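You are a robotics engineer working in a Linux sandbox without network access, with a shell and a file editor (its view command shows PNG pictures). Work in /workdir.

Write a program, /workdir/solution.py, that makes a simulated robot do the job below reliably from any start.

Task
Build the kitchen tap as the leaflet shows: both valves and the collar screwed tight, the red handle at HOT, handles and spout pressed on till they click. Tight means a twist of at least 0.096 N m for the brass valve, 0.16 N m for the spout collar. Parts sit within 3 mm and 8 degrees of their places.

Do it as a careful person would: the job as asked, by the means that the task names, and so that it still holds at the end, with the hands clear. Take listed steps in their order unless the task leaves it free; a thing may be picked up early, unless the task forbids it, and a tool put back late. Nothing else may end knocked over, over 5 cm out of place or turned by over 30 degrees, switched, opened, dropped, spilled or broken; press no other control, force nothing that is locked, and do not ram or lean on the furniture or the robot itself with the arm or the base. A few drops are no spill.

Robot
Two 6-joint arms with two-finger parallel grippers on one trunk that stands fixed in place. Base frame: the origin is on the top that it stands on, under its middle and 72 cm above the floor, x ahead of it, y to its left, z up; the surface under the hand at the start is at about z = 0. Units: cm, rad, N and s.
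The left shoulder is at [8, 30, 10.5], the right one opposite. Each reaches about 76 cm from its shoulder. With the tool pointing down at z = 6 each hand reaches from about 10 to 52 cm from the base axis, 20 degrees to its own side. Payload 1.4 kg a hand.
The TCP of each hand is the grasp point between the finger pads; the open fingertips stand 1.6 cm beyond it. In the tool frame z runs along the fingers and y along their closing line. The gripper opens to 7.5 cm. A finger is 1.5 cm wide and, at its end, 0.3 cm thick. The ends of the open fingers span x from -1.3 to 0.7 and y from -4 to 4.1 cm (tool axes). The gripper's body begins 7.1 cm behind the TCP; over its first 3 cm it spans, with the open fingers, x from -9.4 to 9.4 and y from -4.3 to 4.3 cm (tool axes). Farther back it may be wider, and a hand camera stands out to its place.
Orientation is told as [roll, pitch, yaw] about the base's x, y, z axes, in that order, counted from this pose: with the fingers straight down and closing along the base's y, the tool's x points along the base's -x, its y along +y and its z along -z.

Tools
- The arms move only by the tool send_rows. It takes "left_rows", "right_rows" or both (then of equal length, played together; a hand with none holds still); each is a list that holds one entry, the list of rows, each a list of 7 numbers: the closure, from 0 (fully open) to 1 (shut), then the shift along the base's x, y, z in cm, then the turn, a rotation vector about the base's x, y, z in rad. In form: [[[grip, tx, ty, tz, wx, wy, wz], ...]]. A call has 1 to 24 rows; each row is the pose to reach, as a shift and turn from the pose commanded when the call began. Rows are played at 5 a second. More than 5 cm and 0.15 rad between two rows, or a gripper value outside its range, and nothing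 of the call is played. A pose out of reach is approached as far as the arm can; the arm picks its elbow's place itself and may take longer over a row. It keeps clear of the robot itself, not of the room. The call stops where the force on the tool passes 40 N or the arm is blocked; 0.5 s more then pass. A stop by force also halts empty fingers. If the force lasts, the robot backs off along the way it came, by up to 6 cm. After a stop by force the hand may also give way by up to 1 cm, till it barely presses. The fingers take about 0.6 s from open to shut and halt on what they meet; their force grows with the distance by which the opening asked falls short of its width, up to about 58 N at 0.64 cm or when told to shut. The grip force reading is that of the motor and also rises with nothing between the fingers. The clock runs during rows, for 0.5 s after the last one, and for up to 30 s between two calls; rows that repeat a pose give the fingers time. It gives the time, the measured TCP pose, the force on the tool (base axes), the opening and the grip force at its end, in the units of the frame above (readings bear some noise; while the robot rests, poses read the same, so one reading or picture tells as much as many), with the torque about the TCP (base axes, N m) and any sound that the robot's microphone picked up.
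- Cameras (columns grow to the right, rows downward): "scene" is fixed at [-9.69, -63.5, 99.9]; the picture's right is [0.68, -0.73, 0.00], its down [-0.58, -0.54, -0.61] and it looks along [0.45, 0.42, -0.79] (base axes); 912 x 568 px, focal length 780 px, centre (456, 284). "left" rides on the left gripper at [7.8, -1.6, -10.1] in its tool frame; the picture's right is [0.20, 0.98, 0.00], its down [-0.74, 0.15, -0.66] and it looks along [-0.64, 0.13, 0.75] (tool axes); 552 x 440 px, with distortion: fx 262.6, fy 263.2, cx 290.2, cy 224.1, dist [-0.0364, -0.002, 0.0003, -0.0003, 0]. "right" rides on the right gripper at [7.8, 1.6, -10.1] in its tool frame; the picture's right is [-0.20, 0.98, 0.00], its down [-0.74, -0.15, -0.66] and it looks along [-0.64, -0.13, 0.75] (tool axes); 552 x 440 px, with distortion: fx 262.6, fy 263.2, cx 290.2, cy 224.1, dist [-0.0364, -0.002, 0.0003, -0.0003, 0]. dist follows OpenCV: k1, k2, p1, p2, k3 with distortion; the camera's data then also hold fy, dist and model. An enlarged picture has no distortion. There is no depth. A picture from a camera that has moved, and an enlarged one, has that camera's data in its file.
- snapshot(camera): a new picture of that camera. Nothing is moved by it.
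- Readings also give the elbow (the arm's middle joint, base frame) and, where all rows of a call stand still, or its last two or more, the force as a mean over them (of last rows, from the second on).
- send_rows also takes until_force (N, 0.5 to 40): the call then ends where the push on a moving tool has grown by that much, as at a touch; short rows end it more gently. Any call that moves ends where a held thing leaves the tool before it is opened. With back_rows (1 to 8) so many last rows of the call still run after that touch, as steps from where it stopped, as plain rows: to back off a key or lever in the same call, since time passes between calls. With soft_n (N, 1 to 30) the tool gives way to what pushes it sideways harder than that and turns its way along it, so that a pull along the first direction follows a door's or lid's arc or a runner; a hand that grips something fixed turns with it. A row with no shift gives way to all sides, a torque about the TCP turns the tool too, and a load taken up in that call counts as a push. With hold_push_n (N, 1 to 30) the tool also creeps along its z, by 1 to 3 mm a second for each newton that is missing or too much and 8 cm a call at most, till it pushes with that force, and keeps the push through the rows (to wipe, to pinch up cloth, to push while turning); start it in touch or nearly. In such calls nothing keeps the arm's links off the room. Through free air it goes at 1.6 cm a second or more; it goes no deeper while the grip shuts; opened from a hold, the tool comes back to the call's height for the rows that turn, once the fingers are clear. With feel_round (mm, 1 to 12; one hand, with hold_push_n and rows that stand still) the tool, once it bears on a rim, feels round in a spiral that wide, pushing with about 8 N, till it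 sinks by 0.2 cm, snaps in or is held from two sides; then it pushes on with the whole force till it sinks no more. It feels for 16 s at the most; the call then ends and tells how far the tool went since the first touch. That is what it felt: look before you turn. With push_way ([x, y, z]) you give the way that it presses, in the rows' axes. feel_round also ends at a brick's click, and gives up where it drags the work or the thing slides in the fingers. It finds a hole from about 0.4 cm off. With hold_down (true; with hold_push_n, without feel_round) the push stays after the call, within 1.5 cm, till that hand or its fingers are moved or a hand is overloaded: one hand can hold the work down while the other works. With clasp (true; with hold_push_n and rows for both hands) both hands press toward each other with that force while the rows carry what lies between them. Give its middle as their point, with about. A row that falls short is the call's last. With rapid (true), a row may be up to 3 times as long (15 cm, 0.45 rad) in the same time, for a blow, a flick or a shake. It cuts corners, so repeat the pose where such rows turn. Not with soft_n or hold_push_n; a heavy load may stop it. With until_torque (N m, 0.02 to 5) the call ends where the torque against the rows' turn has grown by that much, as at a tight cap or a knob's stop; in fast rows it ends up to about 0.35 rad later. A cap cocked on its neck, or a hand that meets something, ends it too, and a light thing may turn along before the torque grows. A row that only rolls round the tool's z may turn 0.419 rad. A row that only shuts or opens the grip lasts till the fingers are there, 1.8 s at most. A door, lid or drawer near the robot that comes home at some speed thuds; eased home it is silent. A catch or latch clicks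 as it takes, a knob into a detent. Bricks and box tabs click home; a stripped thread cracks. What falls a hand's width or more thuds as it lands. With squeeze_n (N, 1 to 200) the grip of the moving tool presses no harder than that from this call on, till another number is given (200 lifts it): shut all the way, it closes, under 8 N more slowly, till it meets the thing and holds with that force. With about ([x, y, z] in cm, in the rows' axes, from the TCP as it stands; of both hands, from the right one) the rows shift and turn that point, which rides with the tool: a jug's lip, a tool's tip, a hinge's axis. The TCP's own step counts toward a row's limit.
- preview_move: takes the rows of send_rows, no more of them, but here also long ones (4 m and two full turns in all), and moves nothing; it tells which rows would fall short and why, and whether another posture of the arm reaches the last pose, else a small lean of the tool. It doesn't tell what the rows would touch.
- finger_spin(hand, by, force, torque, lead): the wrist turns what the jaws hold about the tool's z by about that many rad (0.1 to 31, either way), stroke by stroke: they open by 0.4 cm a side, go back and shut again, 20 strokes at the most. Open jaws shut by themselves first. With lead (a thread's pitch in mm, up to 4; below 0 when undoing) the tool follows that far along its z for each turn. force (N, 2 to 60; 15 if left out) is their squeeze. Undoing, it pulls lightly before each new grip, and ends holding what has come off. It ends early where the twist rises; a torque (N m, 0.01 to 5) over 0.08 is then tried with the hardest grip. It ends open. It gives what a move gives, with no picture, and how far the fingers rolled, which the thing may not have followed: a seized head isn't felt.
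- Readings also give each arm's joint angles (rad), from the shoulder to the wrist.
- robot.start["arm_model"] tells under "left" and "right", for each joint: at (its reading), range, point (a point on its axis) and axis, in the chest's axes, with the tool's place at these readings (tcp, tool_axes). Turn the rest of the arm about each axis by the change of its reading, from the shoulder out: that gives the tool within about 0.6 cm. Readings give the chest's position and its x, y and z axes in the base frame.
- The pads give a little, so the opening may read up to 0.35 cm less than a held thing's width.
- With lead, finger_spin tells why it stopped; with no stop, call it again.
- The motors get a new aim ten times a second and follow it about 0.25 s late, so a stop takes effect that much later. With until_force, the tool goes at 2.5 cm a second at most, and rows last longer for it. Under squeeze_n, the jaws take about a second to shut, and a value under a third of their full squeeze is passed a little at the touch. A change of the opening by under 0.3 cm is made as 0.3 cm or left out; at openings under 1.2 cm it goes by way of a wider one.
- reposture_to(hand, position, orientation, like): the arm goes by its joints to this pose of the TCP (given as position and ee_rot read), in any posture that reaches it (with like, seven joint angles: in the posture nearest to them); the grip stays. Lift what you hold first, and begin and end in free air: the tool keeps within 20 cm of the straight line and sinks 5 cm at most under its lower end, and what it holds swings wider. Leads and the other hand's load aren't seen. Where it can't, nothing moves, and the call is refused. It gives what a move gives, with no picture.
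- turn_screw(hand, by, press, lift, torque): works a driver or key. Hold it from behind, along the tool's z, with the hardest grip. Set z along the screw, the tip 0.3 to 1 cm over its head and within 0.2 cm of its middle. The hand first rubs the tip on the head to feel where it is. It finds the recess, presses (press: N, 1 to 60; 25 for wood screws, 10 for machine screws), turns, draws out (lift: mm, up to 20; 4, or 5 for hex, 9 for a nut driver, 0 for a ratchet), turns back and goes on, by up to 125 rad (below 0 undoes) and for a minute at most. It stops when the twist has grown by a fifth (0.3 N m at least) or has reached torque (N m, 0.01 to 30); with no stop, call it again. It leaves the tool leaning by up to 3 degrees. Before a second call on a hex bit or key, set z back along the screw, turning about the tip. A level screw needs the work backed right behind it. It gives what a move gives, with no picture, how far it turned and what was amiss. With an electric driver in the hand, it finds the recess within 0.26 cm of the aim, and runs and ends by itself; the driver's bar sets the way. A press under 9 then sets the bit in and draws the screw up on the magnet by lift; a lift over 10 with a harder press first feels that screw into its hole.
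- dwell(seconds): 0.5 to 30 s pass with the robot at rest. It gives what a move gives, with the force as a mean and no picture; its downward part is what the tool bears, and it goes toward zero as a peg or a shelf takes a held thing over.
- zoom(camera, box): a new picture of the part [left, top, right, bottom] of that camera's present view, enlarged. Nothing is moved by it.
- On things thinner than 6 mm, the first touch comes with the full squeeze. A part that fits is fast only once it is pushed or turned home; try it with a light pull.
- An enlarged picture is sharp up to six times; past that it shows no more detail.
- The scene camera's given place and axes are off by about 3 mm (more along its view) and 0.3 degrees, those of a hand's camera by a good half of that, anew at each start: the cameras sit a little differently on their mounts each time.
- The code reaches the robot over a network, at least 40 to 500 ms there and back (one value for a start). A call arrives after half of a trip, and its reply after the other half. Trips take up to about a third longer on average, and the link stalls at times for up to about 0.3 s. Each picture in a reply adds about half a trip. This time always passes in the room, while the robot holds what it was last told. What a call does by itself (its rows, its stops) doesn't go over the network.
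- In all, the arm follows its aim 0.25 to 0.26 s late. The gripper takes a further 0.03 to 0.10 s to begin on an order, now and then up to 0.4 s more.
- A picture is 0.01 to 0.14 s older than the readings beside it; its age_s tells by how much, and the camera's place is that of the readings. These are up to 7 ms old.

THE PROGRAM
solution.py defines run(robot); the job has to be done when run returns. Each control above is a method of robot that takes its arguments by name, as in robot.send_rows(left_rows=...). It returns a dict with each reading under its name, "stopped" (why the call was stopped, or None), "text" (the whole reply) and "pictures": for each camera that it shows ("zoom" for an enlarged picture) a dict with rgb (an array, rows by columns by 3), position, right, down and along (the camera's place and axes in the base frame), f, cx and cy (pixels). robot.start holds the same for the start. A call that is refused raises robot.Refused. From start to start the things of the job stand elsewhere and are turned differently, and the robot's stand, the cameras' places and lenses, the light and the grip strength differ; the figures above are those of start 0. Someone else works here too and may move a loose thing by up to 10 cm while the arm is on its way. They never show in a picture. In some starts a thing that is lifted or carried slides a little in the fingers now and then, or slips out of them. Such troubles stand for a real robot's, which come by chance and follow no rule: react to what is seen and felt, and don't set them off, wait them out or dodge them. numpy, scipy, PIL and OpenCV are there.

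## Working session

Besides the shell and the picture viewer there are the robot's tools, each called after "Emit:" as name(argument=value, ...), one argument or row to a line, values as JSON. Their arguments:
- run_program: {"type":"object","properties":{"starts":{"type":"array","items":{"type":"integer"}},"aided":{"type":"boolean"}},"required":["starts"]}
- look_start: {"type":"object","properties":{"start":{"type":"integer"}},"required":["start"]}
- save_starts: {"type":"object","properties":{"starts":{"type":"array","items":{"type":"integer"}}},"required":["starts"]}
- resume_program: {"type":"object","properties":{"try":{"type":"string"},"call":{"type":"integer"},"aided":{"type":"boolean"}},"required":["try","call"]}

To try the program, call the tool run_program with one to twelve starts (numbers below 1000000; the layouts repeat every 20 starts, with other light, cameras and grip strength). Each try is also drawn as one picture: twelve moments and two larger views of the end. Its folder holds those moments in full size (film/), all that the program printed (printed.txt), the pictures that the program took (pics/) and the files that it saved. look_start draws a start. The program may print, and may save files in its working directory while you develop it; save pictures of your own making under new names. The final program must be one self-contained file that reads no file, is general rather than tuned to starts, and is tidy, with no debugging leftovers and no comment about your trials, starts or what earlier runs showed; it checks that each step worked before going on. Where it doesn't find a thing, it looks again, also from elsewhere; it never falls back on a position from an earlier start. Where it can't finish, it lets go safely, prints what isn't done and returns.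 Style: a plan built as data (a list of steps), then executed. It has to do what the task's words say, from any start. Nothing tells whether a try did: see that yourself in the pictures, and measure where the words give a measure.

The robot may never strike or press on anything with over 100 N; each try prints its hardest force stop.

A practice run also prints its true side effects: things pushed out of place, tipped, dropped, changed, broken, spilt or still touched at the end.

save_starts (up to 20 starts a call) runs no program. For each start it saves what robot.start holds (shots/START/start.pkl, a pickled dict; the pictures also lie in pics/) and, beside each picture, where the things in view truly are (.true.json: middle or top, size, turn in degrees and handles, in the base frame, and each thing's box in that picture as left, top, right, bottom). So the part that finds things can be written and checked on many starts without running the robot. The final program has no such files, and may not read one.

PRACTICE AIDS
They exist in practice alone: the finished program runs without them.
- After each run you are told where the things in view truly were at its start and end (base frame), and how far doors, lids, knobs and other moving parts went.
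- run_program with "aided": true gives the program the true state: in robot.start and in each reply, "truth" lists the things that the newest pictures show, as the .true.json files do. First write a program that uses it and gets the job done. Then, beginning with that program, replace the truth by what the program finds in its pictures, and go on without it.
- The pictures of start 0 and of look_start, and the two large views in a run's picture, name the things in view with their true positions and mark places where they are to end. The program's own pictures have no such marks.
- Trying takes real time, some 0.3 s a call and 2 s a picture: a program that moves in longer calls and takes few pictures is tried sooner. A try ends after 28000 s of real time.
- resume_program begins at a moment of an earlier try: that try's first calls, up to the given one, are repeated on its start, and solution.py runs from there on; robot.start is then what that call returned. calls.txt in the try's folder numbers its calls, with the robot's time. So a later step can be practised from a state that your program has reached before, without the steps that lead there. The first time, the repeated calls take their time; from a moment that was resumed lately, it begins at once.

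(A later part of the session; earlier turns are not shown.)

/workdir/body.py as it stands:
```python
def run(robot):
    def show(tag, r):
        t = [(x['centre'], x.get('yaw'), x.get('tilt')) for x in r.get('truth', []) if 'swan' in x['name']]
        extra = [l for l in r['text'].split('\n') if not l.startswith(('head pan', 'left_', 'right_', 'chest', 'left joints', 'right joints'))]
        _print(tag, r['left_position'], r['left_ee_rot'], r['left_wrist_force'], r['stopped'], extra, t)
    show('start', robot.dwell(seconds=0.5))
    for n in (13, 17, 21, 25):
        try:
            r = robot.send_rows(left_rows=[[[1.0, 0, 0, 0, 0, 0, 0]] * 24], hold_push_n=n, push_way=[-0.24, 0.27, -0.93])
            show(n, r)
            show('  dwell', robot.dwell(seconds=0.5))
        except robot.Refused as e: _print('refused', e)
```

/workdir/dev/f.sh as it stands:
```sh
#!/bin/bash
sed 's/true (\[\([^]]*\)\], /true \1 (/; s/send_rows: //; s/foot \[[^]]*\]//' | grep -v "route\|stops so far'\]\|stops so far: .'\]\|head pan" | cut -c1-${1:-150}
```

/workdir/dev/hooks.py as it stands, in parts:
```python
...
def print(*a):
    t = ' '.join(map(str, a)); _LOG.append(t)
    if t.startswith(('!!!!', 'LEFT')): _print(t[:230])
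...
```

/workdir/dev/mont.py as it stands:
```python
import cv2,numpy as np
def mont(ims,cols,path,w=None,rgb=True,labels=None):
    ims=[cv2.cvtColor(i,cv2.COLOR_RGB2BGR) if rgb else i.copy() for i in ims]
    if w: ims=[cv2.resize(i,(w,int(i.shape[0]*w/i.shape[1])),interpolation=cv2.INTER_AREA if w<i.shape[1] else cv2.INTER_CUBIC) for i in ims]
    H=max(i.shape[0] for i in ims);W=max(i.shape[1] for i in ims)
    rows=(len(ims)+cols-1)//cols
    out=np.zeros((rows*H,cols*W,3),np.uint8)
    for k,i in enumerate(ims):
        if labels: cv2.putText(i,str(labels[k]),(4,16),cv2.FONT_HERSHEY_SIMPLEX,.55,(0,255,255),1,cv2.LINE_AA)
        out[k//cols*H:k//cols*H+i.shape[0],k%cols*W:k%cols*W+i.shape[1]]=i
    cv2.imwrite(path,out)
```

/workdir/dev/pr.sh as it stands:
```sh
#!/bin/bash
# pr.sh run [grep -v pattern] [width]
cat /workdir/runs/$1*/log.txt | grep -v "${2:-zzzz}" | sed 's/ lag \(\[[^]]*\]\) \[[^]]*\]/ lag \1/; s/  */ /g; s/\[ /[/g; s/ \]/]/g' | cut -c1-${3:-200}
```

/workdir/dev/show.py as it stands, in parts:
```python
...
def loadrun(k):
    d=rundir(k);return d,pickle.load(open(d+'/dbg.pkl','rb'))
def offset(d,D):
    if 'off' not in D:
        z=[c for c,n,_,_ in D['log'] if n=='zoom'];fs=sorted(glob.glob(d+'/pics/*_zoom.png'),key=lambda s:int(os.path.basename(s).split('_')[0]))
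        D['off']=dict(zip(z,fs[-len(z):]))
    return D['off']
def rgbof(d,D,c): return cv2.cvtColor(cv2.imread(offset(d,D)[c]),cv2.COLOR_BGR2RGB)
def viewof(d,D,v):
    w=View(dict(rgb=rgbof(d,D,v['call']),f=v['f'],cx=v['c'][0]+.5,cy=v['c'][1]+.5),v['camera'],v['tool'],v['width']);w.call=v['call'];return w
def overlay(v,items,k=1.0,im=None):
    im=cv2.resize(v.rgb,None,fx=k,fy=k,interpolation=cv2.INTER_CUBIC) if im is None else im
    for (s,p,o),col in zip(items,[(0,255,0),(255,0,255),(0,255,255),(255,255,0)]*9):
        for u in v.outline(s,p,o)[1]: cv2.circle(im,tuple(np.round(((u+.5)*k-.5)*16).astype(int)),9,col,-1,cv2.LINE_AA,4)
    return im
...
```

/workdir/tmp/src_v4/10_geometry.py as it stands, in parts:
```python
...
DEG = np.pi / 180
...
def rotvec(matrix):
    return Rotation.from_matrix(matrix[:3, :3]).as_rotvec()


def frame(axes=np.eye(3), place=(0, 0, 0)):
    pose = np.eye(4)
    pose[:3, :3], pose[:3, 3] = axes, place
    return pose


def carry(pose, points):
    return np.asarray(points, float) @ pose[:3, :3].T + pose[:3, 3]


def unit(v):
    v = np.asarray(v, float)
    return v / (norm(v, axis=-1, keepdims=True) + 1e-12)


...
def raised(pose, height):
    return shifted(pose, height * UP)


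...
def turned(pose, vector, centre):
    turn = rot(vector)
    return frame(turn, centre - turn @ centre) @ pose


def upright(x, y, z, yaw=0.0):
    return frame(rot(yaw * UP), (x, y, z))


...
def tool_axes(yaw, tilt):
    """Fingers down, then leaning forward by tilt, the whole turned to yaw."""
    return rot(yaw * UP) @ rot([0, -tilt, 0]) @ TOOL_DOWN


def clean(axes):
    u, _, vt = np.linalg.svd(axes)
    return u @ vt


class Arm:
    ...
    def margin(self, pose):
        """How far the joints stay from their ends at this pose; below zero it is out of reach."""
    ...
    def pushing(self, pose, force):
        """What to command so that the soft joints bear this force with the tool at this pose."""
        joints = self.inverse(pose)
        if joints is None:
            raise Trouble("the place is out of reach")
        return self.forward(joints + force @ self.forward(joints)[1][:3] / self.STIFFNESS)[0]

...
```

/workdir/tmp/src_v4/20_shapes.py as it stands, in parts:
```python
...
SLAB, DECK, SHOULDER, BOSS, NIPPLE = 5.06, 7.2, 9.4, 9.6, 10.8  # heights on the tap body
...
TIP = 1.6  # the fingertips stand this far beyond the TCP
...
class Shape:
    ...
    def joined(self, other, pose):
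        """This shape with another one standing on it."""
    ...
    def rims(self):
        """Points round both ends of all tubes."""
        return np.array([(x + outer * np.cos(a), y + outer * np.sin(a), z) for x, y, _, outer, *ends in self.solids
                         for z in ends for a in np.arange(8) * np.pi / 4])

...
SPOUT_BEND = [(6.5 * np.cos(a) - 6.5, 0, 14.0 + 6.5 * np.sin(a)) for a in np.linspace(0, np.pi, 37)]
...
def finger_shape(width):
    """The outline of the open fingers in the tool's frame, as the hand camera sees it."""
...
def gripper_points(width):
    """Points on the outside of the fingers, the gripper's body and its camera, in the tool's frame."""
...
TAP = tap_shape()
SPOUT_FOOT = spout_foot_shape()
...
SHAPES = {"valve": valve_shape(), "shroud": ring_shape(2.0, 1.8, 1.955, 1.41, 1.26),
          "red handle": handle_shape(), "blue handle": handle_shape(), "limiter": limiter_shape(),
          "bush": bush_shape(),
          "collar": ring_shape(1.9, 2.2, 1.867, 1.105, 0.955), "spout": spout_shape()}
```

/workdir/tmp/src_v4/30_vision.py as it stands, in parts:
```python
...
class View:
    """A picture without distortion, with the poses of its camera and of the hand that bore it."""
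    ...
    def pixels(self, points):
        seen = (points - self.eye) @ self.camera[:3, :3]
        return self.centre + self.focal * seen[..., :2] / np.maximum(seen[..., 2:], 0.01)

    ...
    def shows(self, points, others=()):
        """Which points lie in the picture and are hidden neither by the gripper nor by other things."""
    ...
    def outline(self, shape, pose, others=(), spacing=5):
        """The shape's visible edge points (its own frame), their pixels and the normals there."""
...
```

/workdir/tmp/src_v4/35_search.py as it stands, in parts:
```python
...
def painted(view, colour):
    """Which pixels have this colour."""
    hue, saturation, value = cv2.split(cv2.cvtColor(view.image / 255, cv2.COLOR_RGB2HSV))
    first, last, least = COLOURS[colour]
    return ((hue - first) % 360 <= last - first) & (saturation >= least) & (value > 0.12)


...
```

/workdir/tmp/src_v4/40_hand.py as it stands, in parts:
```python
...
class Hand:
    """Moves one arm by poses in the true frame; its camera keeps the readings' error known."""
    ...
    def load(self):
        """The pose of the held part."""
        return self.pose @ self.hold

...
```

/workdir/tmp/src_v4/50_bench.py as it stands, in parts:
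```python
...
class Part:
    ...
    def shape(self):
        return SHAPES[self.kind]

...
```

```bash
cd /workdir && cat > tmp/t53.py <<'E'
import sys; sys.path.insert(0,'/workdir/dev')
from show import *
st=pickle.load(open('/workdir/shots/0/start.pkl','rb'))
class R: start=st
H=[Hand(R,'left'),Hand(R,'right')]
tap=upright(36.5,-4,0)
A=TAP
for k,y,z in (('shroud',8.5,9.6),('shroud',-8.5,9.6),('red handle',8.5,11.45),('blue handle',-8.5,11.45),('collar',0,9.4)): A=A.joined(SHAPES[k],upright(0,y,z))
def g(phi,tilt,roll=0,deep=1.0):
    axes=tool_axes(0,tilt*DEG)
    p=np.array([6.5*np.cos(phi*DEG)-6.5,0,14+6.5*np.sin(phi*DEG)])
    return turned(frame(axes,p-(TIP-deep)*axes[:,2]),roll*DEG*np.array([np.sin(phi*DEG),0,-np.cos(phi*DEG)]),p)
body=np.array([p for p in gripper_points(2.0) if p[2]<-6])
h=H[1]
for phi in (55,60,70,80):
  for tilt in (48,52,56):
    G=g(phi,tilt); m=[h.margin(tap@upright(0,0,9.25,y*DEG)@G) for y in (65,30,0)]
    mb=[h.margin(raised(tap@upright(0,0,9.25,y*DEG)@G,3)) for y in (65,0)]
    P=tap@upright(0,0,9.0,0)@G;cl=np.min(norm(carry(G,body)[:,None]-np.array(SPOUT_BEND)[None],axis=2))-1
    a=h.arm.pushing(P,unit(np.array([36.5,-4,9.])-P[:3,3])*20)
    print(phi,tilt,np.array(m),np.array(mb),'clear %.1f lag %.1f'%(cl,norm(a[:3,3]-P[:3,3])),round(h.margin(a),2), rotvec(a@inv(P))/DEG)
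S=tap@upright(0,0,9.0,0);Pr=S@g(60,50)
w=H[0];ims=[]
for az in (25,35,45):
  for D,Z,tilt in ((15,22,34),(18,24,34),(18,20,42)):
    axes=tool_axes(-az*DEG,tilt*DEG);P=frame(axes,np.array([30-D*np.cos(az*DEG),-4+D*np.sin(az*DEG),Z]))
    v=View(dict(rgb=np.zeros((440,552,3),np.uint8),f=263,cx=290,cy=224),P@w.mount,P,7.5);v.strangers.append((Pr,2.0))
    gap=norm(carry(P,gripper_points(7.5))[:,None]-carry(Pr,gripper_points(2))[None],axis=2).min()
    print(az,D,Z,tilt,'margin %.2f gap %.1f'%(w.margin(P),gap),len(v.outline(A,tap,[(SHAPES['spout'],S)])[0]),len(v.outline(SHAPES['spout'],S,[(A,tap)])[0]))
    im=overlay(v,[(A,tap,[(SHAPES['spout'],S)]),(SHAPES['spout'],S,[(A,tap)])],0.8)
    v.width=None
    ims.append(overlay(v,[(TAP,upright(0,0,-999),[])]*2+[(finger_shape(7.5),P,[])],0.8,im)[::-1,::-1].copy())
mont(ims,3,'/workdir/tmp/a.png')
E
python3 tmp/t53.py
```

```text
55 48 [0.45 0.55 0.22] [0.31 0.05] clear 1.9 lag 6.4 0.2 [-6.61 10.68  1.89]
55 52 [0.56 0.66 0.32] [0.42 0.16] clear 1.5 lag 6.7 0.29 [-6.87 11.15  2.47]
55 56 [0.67 0.77 0.42] [0.54 0.28] clear 1.1 lag 7.1 0.39 [-7.2  11.48  3.07]
60 48 [0.43 0.53 0.2 ] [0.29 0.02] clear 2.4 lag 6.2 0.18 [-6.64 10.35  1.7 ]
60 52 [0.54 0.64 0.29] [0.4  0.14] clear 2.0 lag 6.6 0.27 [-6.88 10.84  2.27]
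60 56 [0.65 0.75 0.39] [0.52 0.25] clear 1.6 lag 6.9 0.36 [-7.19 11.2   2.88]
70 48 [0.4  0.51 0.15] [ 0.25 -0.03] clear 3.3 lag 5.9 0.14 [-6.71  9.62  1.28]
70 52 [0.51 0.61 0.25] [0.37 0.09] clear 2.9 lag 6.2 0.23 [-6.9  10.17  1.85]
70 56 [0.61 0.72 0.34] [0.48 0.19] clear 2.6 lag 6.6 0.32 [-7.16 10.59  2.45]
80 48 [0.37 0.48 0.12] [ 0.23 -0.07] clear 4.1 lag 5.6 0.1 [-6.77  8.81  0.83]
80 52 [0.48 0.59 0.2 ] [0.34 0.04] clear 3.8 lag 5.9 0.19 [-6.91  9.41  1.39]
80 56 [0.58 0.69 0.29] [0.45 0.14] clear 3.4 lag 6.2 0.27 [-7.12  9.91  1.98]
25 15 22 34 margin 0.25 gap 0.8 323 87
25 18 24 34 margin 0.11 gap 2.2 344 98
25 18 20 42 margin 0.34 gap 1.8 334 87
35 15 22 34 margin 0.35 gap 0.9 309 92
35 18 24 34 margin 0.22 gap 2.6 323 101
35 18 20 42 margin 0.48 gap 2.3 312 94
45 15 22 34 margin 0.41 gap 1.0 322 83
45 18 24 34 margin 0.29 gap 3.5 332 94
45 18 20 42 margin 0.56 gap 3.1 311 89
```

View /workdir/tmp/a.png

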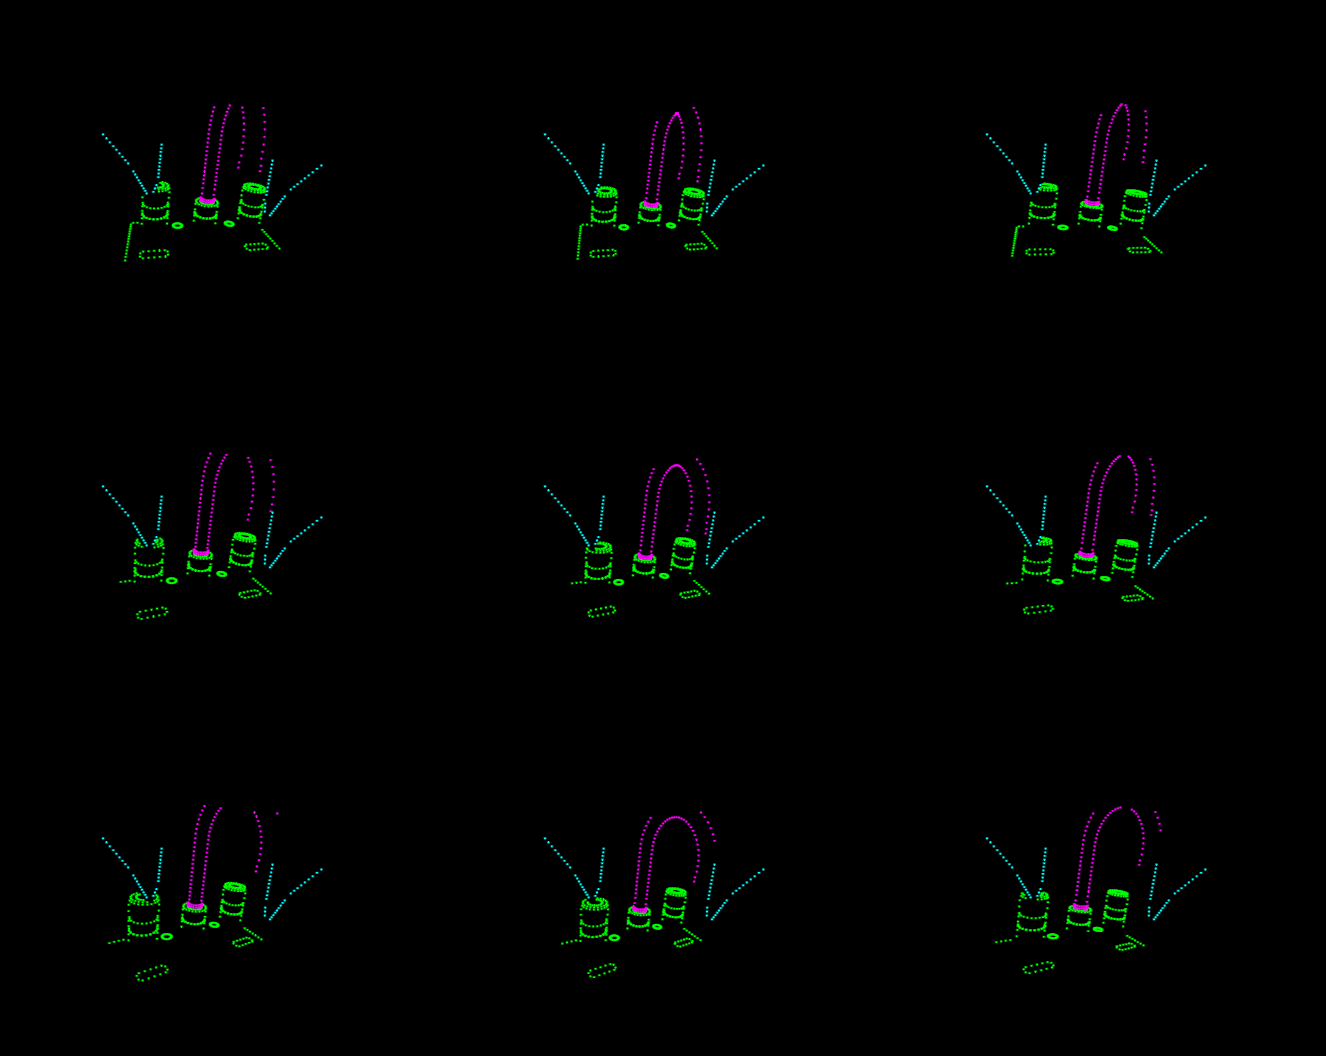

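```bash
cd /workdir && dev/pr.sh 024_start27 'fit#' | sed -n '/#### step 8/,$p' | grep -v "hold[12]\|locate\|follow\|push" | dev/f.sh 170 | head -70
```

```text
#### step 8 collar at middle
plan collar middle right tilt 12 pick 30 place 41
 [825] stopped in row 4 (right hand): the held thing left the tool; the commanded pose is now the measured one ['stopped in row 4 (right hand): the held thing left the to
== mark 8x at call 825
!!!! trouble Trouble('the right arm was stopped: stopped in row 4 (right hand): the held thing left the tool; the commanded pose is now the measured one') ['perform:1514'
collar at middle: the right arm was stopped: stopped in row 4 (right hand): the held thing left the tool; the commanded pose is now the measured one
tap [36.35 -3.6 0.] 0.5556774799579044 [(array([-0.01, -0.16, 0.22]), array([0.53, -3.53, -3.42]), array([0.02, 0.08, 0.26])), (array([0.01, 0.16, 0.22]), array([2.45, -1
== mark 8+ at call 839
#### step 8 collar at middle
 identify [24.78 1.97 2.7] ['collar', 'collar', 'collar'] -> collar
 identify [56.82 -2.15 2.5] ['shroud', 'shroud', 'collar'] -> None
 identify [35.76 13.18 1.86] ['limiter', 'limiter'] -> None
 identify [43.17 13.28 1.89] ['limiter', 'limiter'] -> None
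 identify [53.95 -35. 2.33] ['shroud', 'bush', 'collar'] -> None
 glints [0.06, 0.07]
 identify [35.59 13.09 2.] ['limiter', 'spout', 'spout'] -> None
 identify [51.95 -35.08 2.39] ['shroud'] -> None
 identify [35.89 13.4 1.88] ['limiter', 'limiter'] -> None
 identify [43.3 13.41 1.92] ['limiter', 'limiter'] -> None
 identify [25.53 -20.49 2.85] ['bush', 'bush'] -> None
 identify [22.79 -20.21 3.05] ['bush'] -> None
 identify [42.84 13.25 1.98] ['limiter', 'limiter', 'collar', 'limiter', 'collar'] -> None
 identify [75.76 27.42 3.07] ['bush'] -> None
 identify [61.47 -8.34 3.15] ['bush'] -> None
 identify [73.57 -28.65 2.51] ['shroud', 'shroud', 'bush'] -> None
 identify [72.74 -33.58 3.28] ['bush'] -> None
 identify [66.18 -23.08 3.18] ['bush', 'bush'] -> None
 identify [67.36 -36.33 3.23] ['bush'] -> None
 identify [64.89 6.91 2.87] ['collar', 'shroud', 'bush', 'collar', 'shroud', 'bush', 'collar'] -> None
 identify [39.96 44.18 2.49] ['shroud', 'bush', 'collar', 'shroud', 'bush', 'collar'] -> None
 identify [42.86 43.99 2.49] ['shroud', 'shroud'] -> None
 identify [44.99 43.42 2.39] ['shroud', 'shroud'] -> None
 identify [33.27 43.45 2.87] ['bush', 'shroud', 'bush', 'collar'] -> None
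 identify [29.48 68.97 3.2] ['bush'] -> None
 identify [61.74 -45.49 2.57] ['shroud', 'collar'] -> bush
 identify [63.92 -41.83 3.26] ['bush', 'collar'] -> None
 identify [42.98 12.55 2.06] ['limiter'] -> None
 identify [57.54 1.08 3.09] ['bush'] -> None
 identify [49.74 40.29 2.2] ['shroud', 'shroud', 'bush', 'collar', 'collar', 'shroud', 'shroud', 'bush', 'collar', 'collar', 'collar'] -> None
 identify [49.3 37.31 3.17] ['shroud', 'bush', 'bush', 'collar', 'shroud', 'bush', 'collar'] -> None
 identify [43.28 40.01 2.83] ['bush'] -> None
 identify [57.11 -53.77 2.35] ['shroud', 'collar', 'shroud'] -> None
 identify [57.42 -58.35 2.51] ['shroud', 'shroud'] -> None
 identify [54.6 -32.72 2.63] ['shroud'] -> None
 identify [71.48 -33.25 3.39] ['blue handle', 'blue handle', 'blue handle'] -> blue handle
 identify [55.72 -56.95 3.51] ['blue handle'] -> None
 identify [71.59 -27.89 3.07] ['bush', 'bush', 'bush'] -> limiter
 identify [67.18 -41.57 3.22] ['bush', 'bush', 'bush'] -> bush
 identify [58.33 -33. 3.17] ['bush', 'bush'] -> None
 identify [66.11 -32.37 3.05] ['bush', 'collar'] -> None
 identify [71.96 -22.59 2.49] ['shroud', 'collar', 'collar'] -> None
 identify [68.67 -32.96 3.46] ['blue handle', 'collar', 'blue handle'] -> None
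 identify [70.9 0.08 2.54] ['shroud', 'bush', 'collar'] -> None
 identify [62.45 -1.47 3.29] ['bush'] -> None
 known collar est [24.97 1.8 2.3] lean 0.0 true 24.8, 1.8, 2.3 (-87.0, 0)
 known bush est [60.17 -45.06 2.6] lean 0.0 true 36.5, -3.9, 9.8 (-100.0, 2)
 known blue handle est [71.32 -34.08 2.73] lean 0.0 true 36.5, -12.4, 13.0 (-137.0, 0)
 known limiter est [73.52 -28.6 1.8] lean 0.0 true 36.4, -4.0, 7.8 (-107.0, 2)
 known bush est [66.52 -42.1 2.6] lean 0.0 true 36.5, -3.9, 9.8 (-100.0, 2)
plan collar middle right tilt 12 pick 75 place 41
 [976] stopped in row 7 (right hand): the held thing left the tool; the commanded pose is now the measured one ['stopped in row 7 (right hand): the held thing left the to
== mark 8x+ at call 976
!!!! trouble Trouble('the right arm was stopped: stopped in row 7 (right hand): the held thing left the tool; the commanded pose is now the measured one') ['perform:1514'
collar at middle: the right arm was stopped: stopped in row 7 (right hand): the held thing left the tool; the commanded pose is now the measured one
tap [36.34 -3.65 0.] 0.32676448537379515 [(array([-0.01, -0.18, 0.26]), array([0.69, -3.61, -3.63]), array([0.02, 0.08, 0.26])), (array([0.01, 0.18, 0.25]), array([2.46, 
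== mark 8++ at call 991
#### step 8 collar at middle
 identify [24.27 1.6 2.78] ['collar', 'collar', 'collar'] -> collar
 identify [35.81 13.1 1.88] ['limiter', 'limiter'] -> None
 identify [43.25 13.14 1.86] ['limiter', 'limiter'] -> None
```

```bash
cd /workdir && cat > tmp/t54.py <<'E'
import sys; sys.path.insert(0,'/workdir/dev')
from show import *
ims=[];lab=[]
for k in range(20,32):
    d,D=loadrun(f'024_start{k}')
    for p in D['peeks'] or []:
        v=viewof(d,D,p); c=v.pixels(carry(p['tap'],[[0,0,9.6]]))[0].astype(int)
        im=np.pad(v.rgb,((100,100),(100,100),(0,0)))[c[1]:c[1]+200,c[0]:c[0]+200]
        ims.append(im[::-1,::-1].copy());lab.append(f"{k} {'F' if p['filled'] else 'e'} {p['share']:.2f}")
mont(ims,6,'/workdir/tmp/a.png',labels=lab)
E
python3 tmp/t54.py
```

```text
(no output)
```

View /workdir/tmp/a.png

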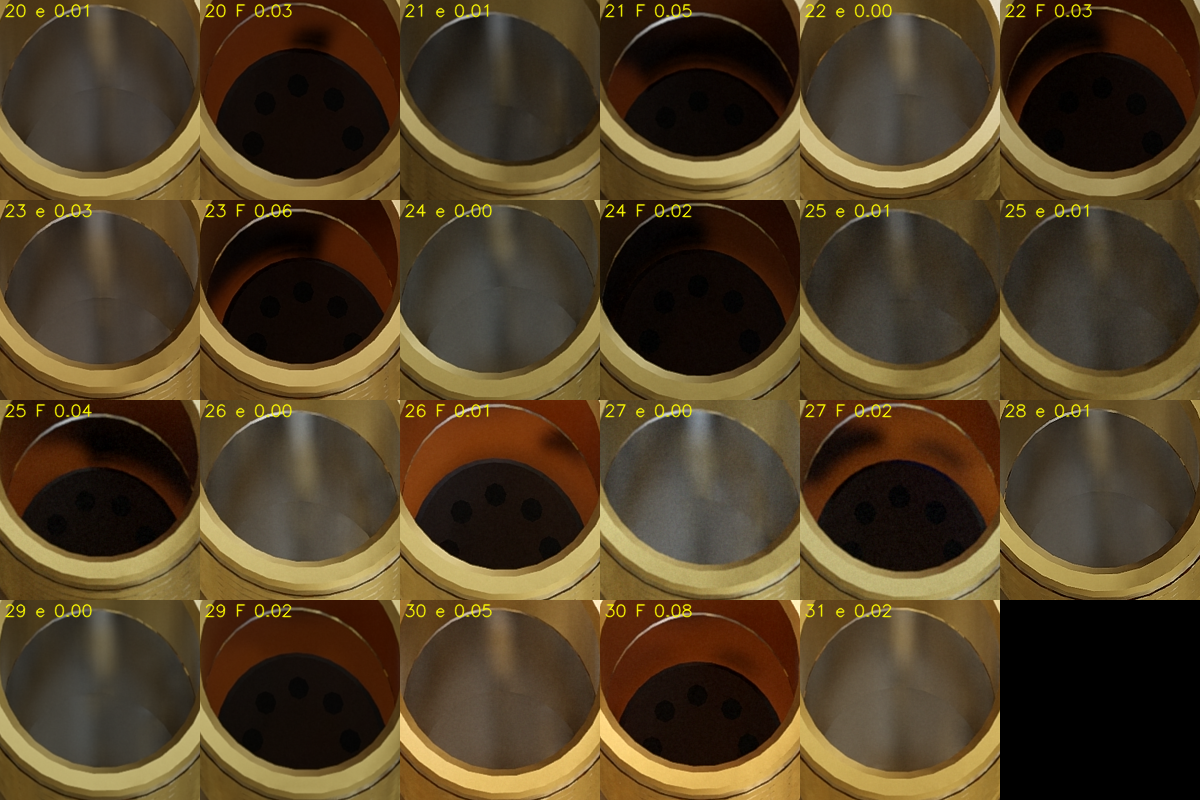

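```bash
cd /workdir && cat > tmp/t55.py <<'E'
import sys; sys.path.insert(0,'/workdir/dev')
from show import *
for k in range(20,32):
    d,D=loadrun(f'024_start{k}');o=[]
    for p in D['peeks'] or []:
        v=viewof(d,D,p); top=p['tap']@upright(0,0,NIPPLE)
        def col(rs):
            pts=carry(top,[(r*np.cos(a),r*np.sin(a),0) for r in rs for a in np.arange(40)*np.pi/20])
            x,y=np.round(v.pixels(pts[v.shows(pts)])).astype(int).T; return v.image[y,x].mean(0)
        a,b=col([.2,.4,.6,.8,1.0]),col([1.3,1.38])
        o.append(f"{'F' if p['filled'] else 'e'} red {a[0]/a[1]/(b[0]/b[1]):.2f} g {a[1]/b[1]:.2f}")
    print(k,o)
E
python3 tmp/t55.py; python3 - <<'E'
import json,glob
f=sorted(glob.glob('/workdir/shots/0/pics/*scene.true.json'))[0]
for t in (lambda j: j if isinstance(j,list) else j['things'])(json.load(open(f))):
    if 'board' in t['name'] or 'leaflet' in t['name']: print(t)
E
dev/pr.sh 024_start27 'fit#' | grep -n "glints\|known spout\|####\|!!!!\|identify.*'spout'" | cut -c1-150 | head -50
```

```text
20 ['e red 1.09 g 0.34', 'F red 2.15 g 0.11']
21 ['e red 1.05 g 0.37', 'F red 1.95 g 0.07']
22 ['e red 1.09 g 0.33', 'F red 2.43 g 0.07']
23 ['e red 1.07 g 0.39', 'F red 2.08 g 0.08']
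24 ['e red 1.00 g 0.39', 'F red 2.11 g 0.06']
25 ['e red 1.06 g 0.38', 'e red 1.07 g 0.36', 'F red 2.05 g 0.09']
26 ['e red 1.06 g 0.44', 'F red 1.95 g 0.20']
27 ['e red 1.03 g 0.46', 'F red 2.02 g 0.16']
28 ['e red 1.05 g 0.39']
29 ['e red 1.06 g 0.33', 'F red 2.05 g 0.12']
30 ['e red 1.17 g 0.33', 'F red 2.12 g 0.14']
31 ['e red 1.08 g 0.42']
{'name': 'tap leaflet', 'centre': [60.2, -45.4, 13.3], 'size': [42.0, 19.3, 26.5], 'yaw': -90.0, 'tilt': 0, 'foot_top_z': [0.0, 26.5], 'box': [566, 142, 912, 492]}
{'name': 'tap kit board', 'centre': [32.5, -4.0, 1.4], 'size': [64.0, 26.5, 2.8], 'yaw': -90.0, 'tilt': 0, 'foot_top_z': [0.0, 2.8], 'box': [169, 170, 577, 510]}
4:#### step 0 valve at COLD
6: glints [0.06, 0.14]
7: identify [35.26 13.45 4.43] ['valve', 'spout', 'valve'] -> valve
10: glints [0.07, 0.23]
11: identify [37.33 11.64 3.52] ['spout', 'spout'] -> valve
85:#### step 1 valve at HOT
110:#### step 2 shroud at HOT
124:#### step 3 shroud at COLD
141:#### step 4 red handle at HOT
163:#### step 5 blue handle at COLD
185:#### step 6 limiter at middle
199:#### step 7 bush at middle
221:#### step 8 collar at middle
231:!!!! trouble Trouble('the right arm was stopped: stopped in row 4 (right hand): the held thing left the tool; the commanded pose is now the measur
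235:#### step 8 collar at middle
241: glints [0.06, 0.07]
242: identify [35.59 13.09 2.] ['limiter', 'spout', 'spout'] -> None
294:!!!! trouble Trouble('the right arm was stopped: stopped in row 7 (right hand): the held thing left the tool; the commanded pose is now the measur
298:#### step 8 collar at middle
364:#### step 9 spout at middle
367: glints [0.01, -0.0]
368: identify [41.04 13.79 3.52] ['spout'] -> None
407:!!!! trouble Trouble('no spout is found') ['perform:1510']
411:#### step 9 spout at middle
459:!!!! trouble Trouble('no spout is found') ['perform:1510']
463:#### step 9 spout at middle
472: glints [0.6, 0.09]
473: identify [23.39 -20.34 4.25] ['valve', 'valve', 'spout'] -> spout
475: known spout est [33.71 -26.58 3.4] lean 90.0 yaw 98.6 true ([33.2, -27.0, 3.4], -126.0, 90)
517:!!!! trouble Trouble('the left arm was stopped: stopped in row 14 (left hand): the arm was blocked; the commanded pose is now the measured one') [
```

```bash
cd /workdir && cat > tmp/t56.py <<'E'
import sys; sys.path.insert(0,'/workdir/dev')
from show import *
ims=[];lab=[]
for k in range(20,32):
    d,D=loadrun(f'024_start{k}')
    end=min(c for c,n,kw,r in D['log'] if n=='send_rows' and any(rows[0][0][0]==1.0 for key,rows in kw.items() if key.endswith('_rows')))
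    z=[(c,kw,r) for c,n,kw,r in D['log'] if n=='zoom' and c<end and kw['camera']=='right' and kw['box'][2]-kw['box'][0]==340 and kw['box'][1]==0]
    best=None
    for c,kw,r in z[3:6]:
        f=offset(d,D)[c];j=json.load(open(f[:-4]+'.json'))
        cam=frame(clean(np.array([j['right'],j['down'],j['along']]).T),j['position'])
        v=View(dict(rgb=rgbof(d,D,c),f=j['f'],cx=j['cx'],cy=j['cy']),cam)
        u=v.pixels(np.array([[24.5,-21,3.4]]))[0]
        s=min(u[0],552-u[0])
        if best is None or s>best[0]: best=s,v,u,c
    s,v,u,c=best;u=u.astype(int)
    m=painted(v,'brass');im=v.rgb.copy();im2=im.copy();im2[m]=(255,0,255)
    cut=lambda a:np.pad(a,((200,200),(200,200),(0,0)))[u[1]+125:u[1]+275,u[0]+100:u[0]+300]
    ims+=[cut(im),cut(im2)];lab+=[f'{k} {c}','']
mont(ims,6,'/workdir/tmp/a.png',labels=lab)
E
python3 tmp/t56.py
```

```text
(no output)
```

View /workdir/tmp/a.png

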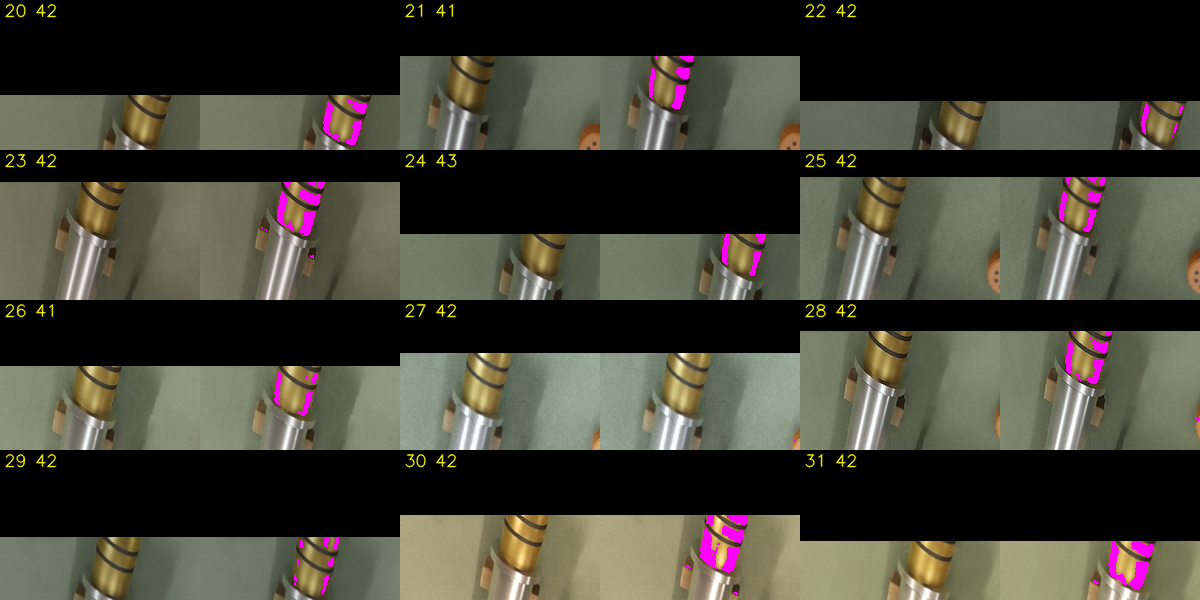

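```bash
cd /workdir && cat > tmp/t57.py <<'E'
import sys; sys.path.insert(0,'/workdir/dev')
from show import *
for k in range(20,32):
    d,D=loadrun(f'024_start{k}');o={}
    for f in D['fits']:
        n=f['shape']
        if f['score']>.55 and n in('foot','valve','limiter','shroud','collar','bush','red handle','blue handle') and len(f['views'])==1 and n not in o and f['pose'][2,3]<4 and f['contrast']>.25:
            v=viewof(d,D,f['views'][0]);s=SPOUT_FOOT if n=='foot' else SHAPES[n]
            area=np.zeros(v.rgb.shape[:2],np.uint8)
            cv2.fillConvexPoly(area,cv2.convexHull(np.round(v.pixels(carry(f['pose'],s.rims()))).astype(np.int32)),1)
            h,sa,va=cv2.split(cv2.cvtColor(v.image/255,cv2.COLOR_RGB2HSV));a=area>0
            if n in('foot','valve','shroud','collar','bush'): m=a&(h>30)&(h<56)&(va>.12)
            elif n=='limiter': m=a&(h>10)&(h<36)&(va>.12)
            elif n=='red handle': m=a&((h>340)|(h<14))&(va>.12)
            else: m=a&(h>195)&(h<260)&(va>.12)
            x=np.sort(np.r_[sa[m],np.zeros(a.sum()-m.sum())])
            o[n]=f"{n[:5]} {x[int(.95*len(x))]:.2f}/{x[int(.8*len(x))]:.2f}"+(f" h{np.median(h[m&(sa>=x[int(.9*len(x))])]):.0f}" if n in('foot','limiter','valve') and m.any() else '')
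    print(k,*[o[n] for n in sorted(o)],sep=' | ')
E
python3 tmp/t57.py
```

```text
20 | blue  0.51/0.37 | bush 0.23/0.18 | colla 0.16/0.13 | limit 0.83/0.76 h25 | red h 0.86/0.81 | shrou 0.03/0.00 | valve 0.87/0.81 h35
21 | blue  0.61/0.49 | bush 0.18/0.13 | colla 0.05/0.00 | limit 0.81/0.72 h27 | red h 0.83/0.78 | shrou 0.09/0.08 | valve 0.87/0.81 h37
22 | blue  0.50/0.37 | bush 0.28/0.26 | colla 0.12/0.06 | limit 0.84/0.79 h24 | red h 0.80/0.73 | shrou 0.07/0.00 | valve 0.86/0.79 h37
23 | blue  0.55/0.43 | bush 0.28/0.23 | colla 0.18/0.14 | limit 0.84/0.77 h25 | red h 0.85/0.81 | shrou 0.16/0.00 | valve 0.90/0.85 h35
24 | blue  0.63/0.51 | bush 0.17/0.00 | colla 0.00/0.00 | limit 0.82/0.74 h27 | red h 0.81/0.76 | shrou 0.00/0.00 | valve 0.86/0.81 h38
25 | blue  0.54/0.42 | bush 0.22/0.16 | colla 0.16/0.08 | limit 0.83/0.75 h26 | red h 0.81/0.75 | shrou 0.09/0.06 | valve 0.88/0.82 h37
26 | blue  0.61/0.52 | bush 0.19/0.14 | colla 0.17/0.16 | limit 0.80/0.71 h29 | red h 0.82/0.79 | shrou 0.11/0.09 | valve 0.86/0.80 h39
27 | blue  0.61/0.52 | bush 0.00/0.00 | colla 0.06/0.04 | limit 0.76/0.68 h28 | red h 0.80/0.76 | shrou 0.00/0.00 | valve 0.81/0.75 h40
28 | blue  0.61/0.50 | bush 0.23/0.17 | colla 0.05/0.00 | limit 0.82/0.74 h27 | red h 0.84/0.79 | shrou 0.10/0.08 | valve 0.87/0.81 h37
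29 | blue  0.63/0.51 | bush 0.00/0.00 | colla 0.00/0.00 | limit 0.80/0.73 h27 | red h 0.78/0.73 | shrou 0.00/0.00 | valve 0.85/0.79 h39
30 | blue  0.47/0.32 | bush 0.36/0.29 | colla 0.43/0.37 | limit 0.85/0.79 h26 | red h 0.84/0.79 | shrou 0.41/0.32 | valve 0.88/0.83 h36
31 | blue  0.43/0.29 | bush 0.34/0.29 | colla 0.31/0.20 | limit 0.85/0.77 h27 | red h 0.86/0.82 | shrou 0.34/0.22 | valve 0.88/0.83 h37
```

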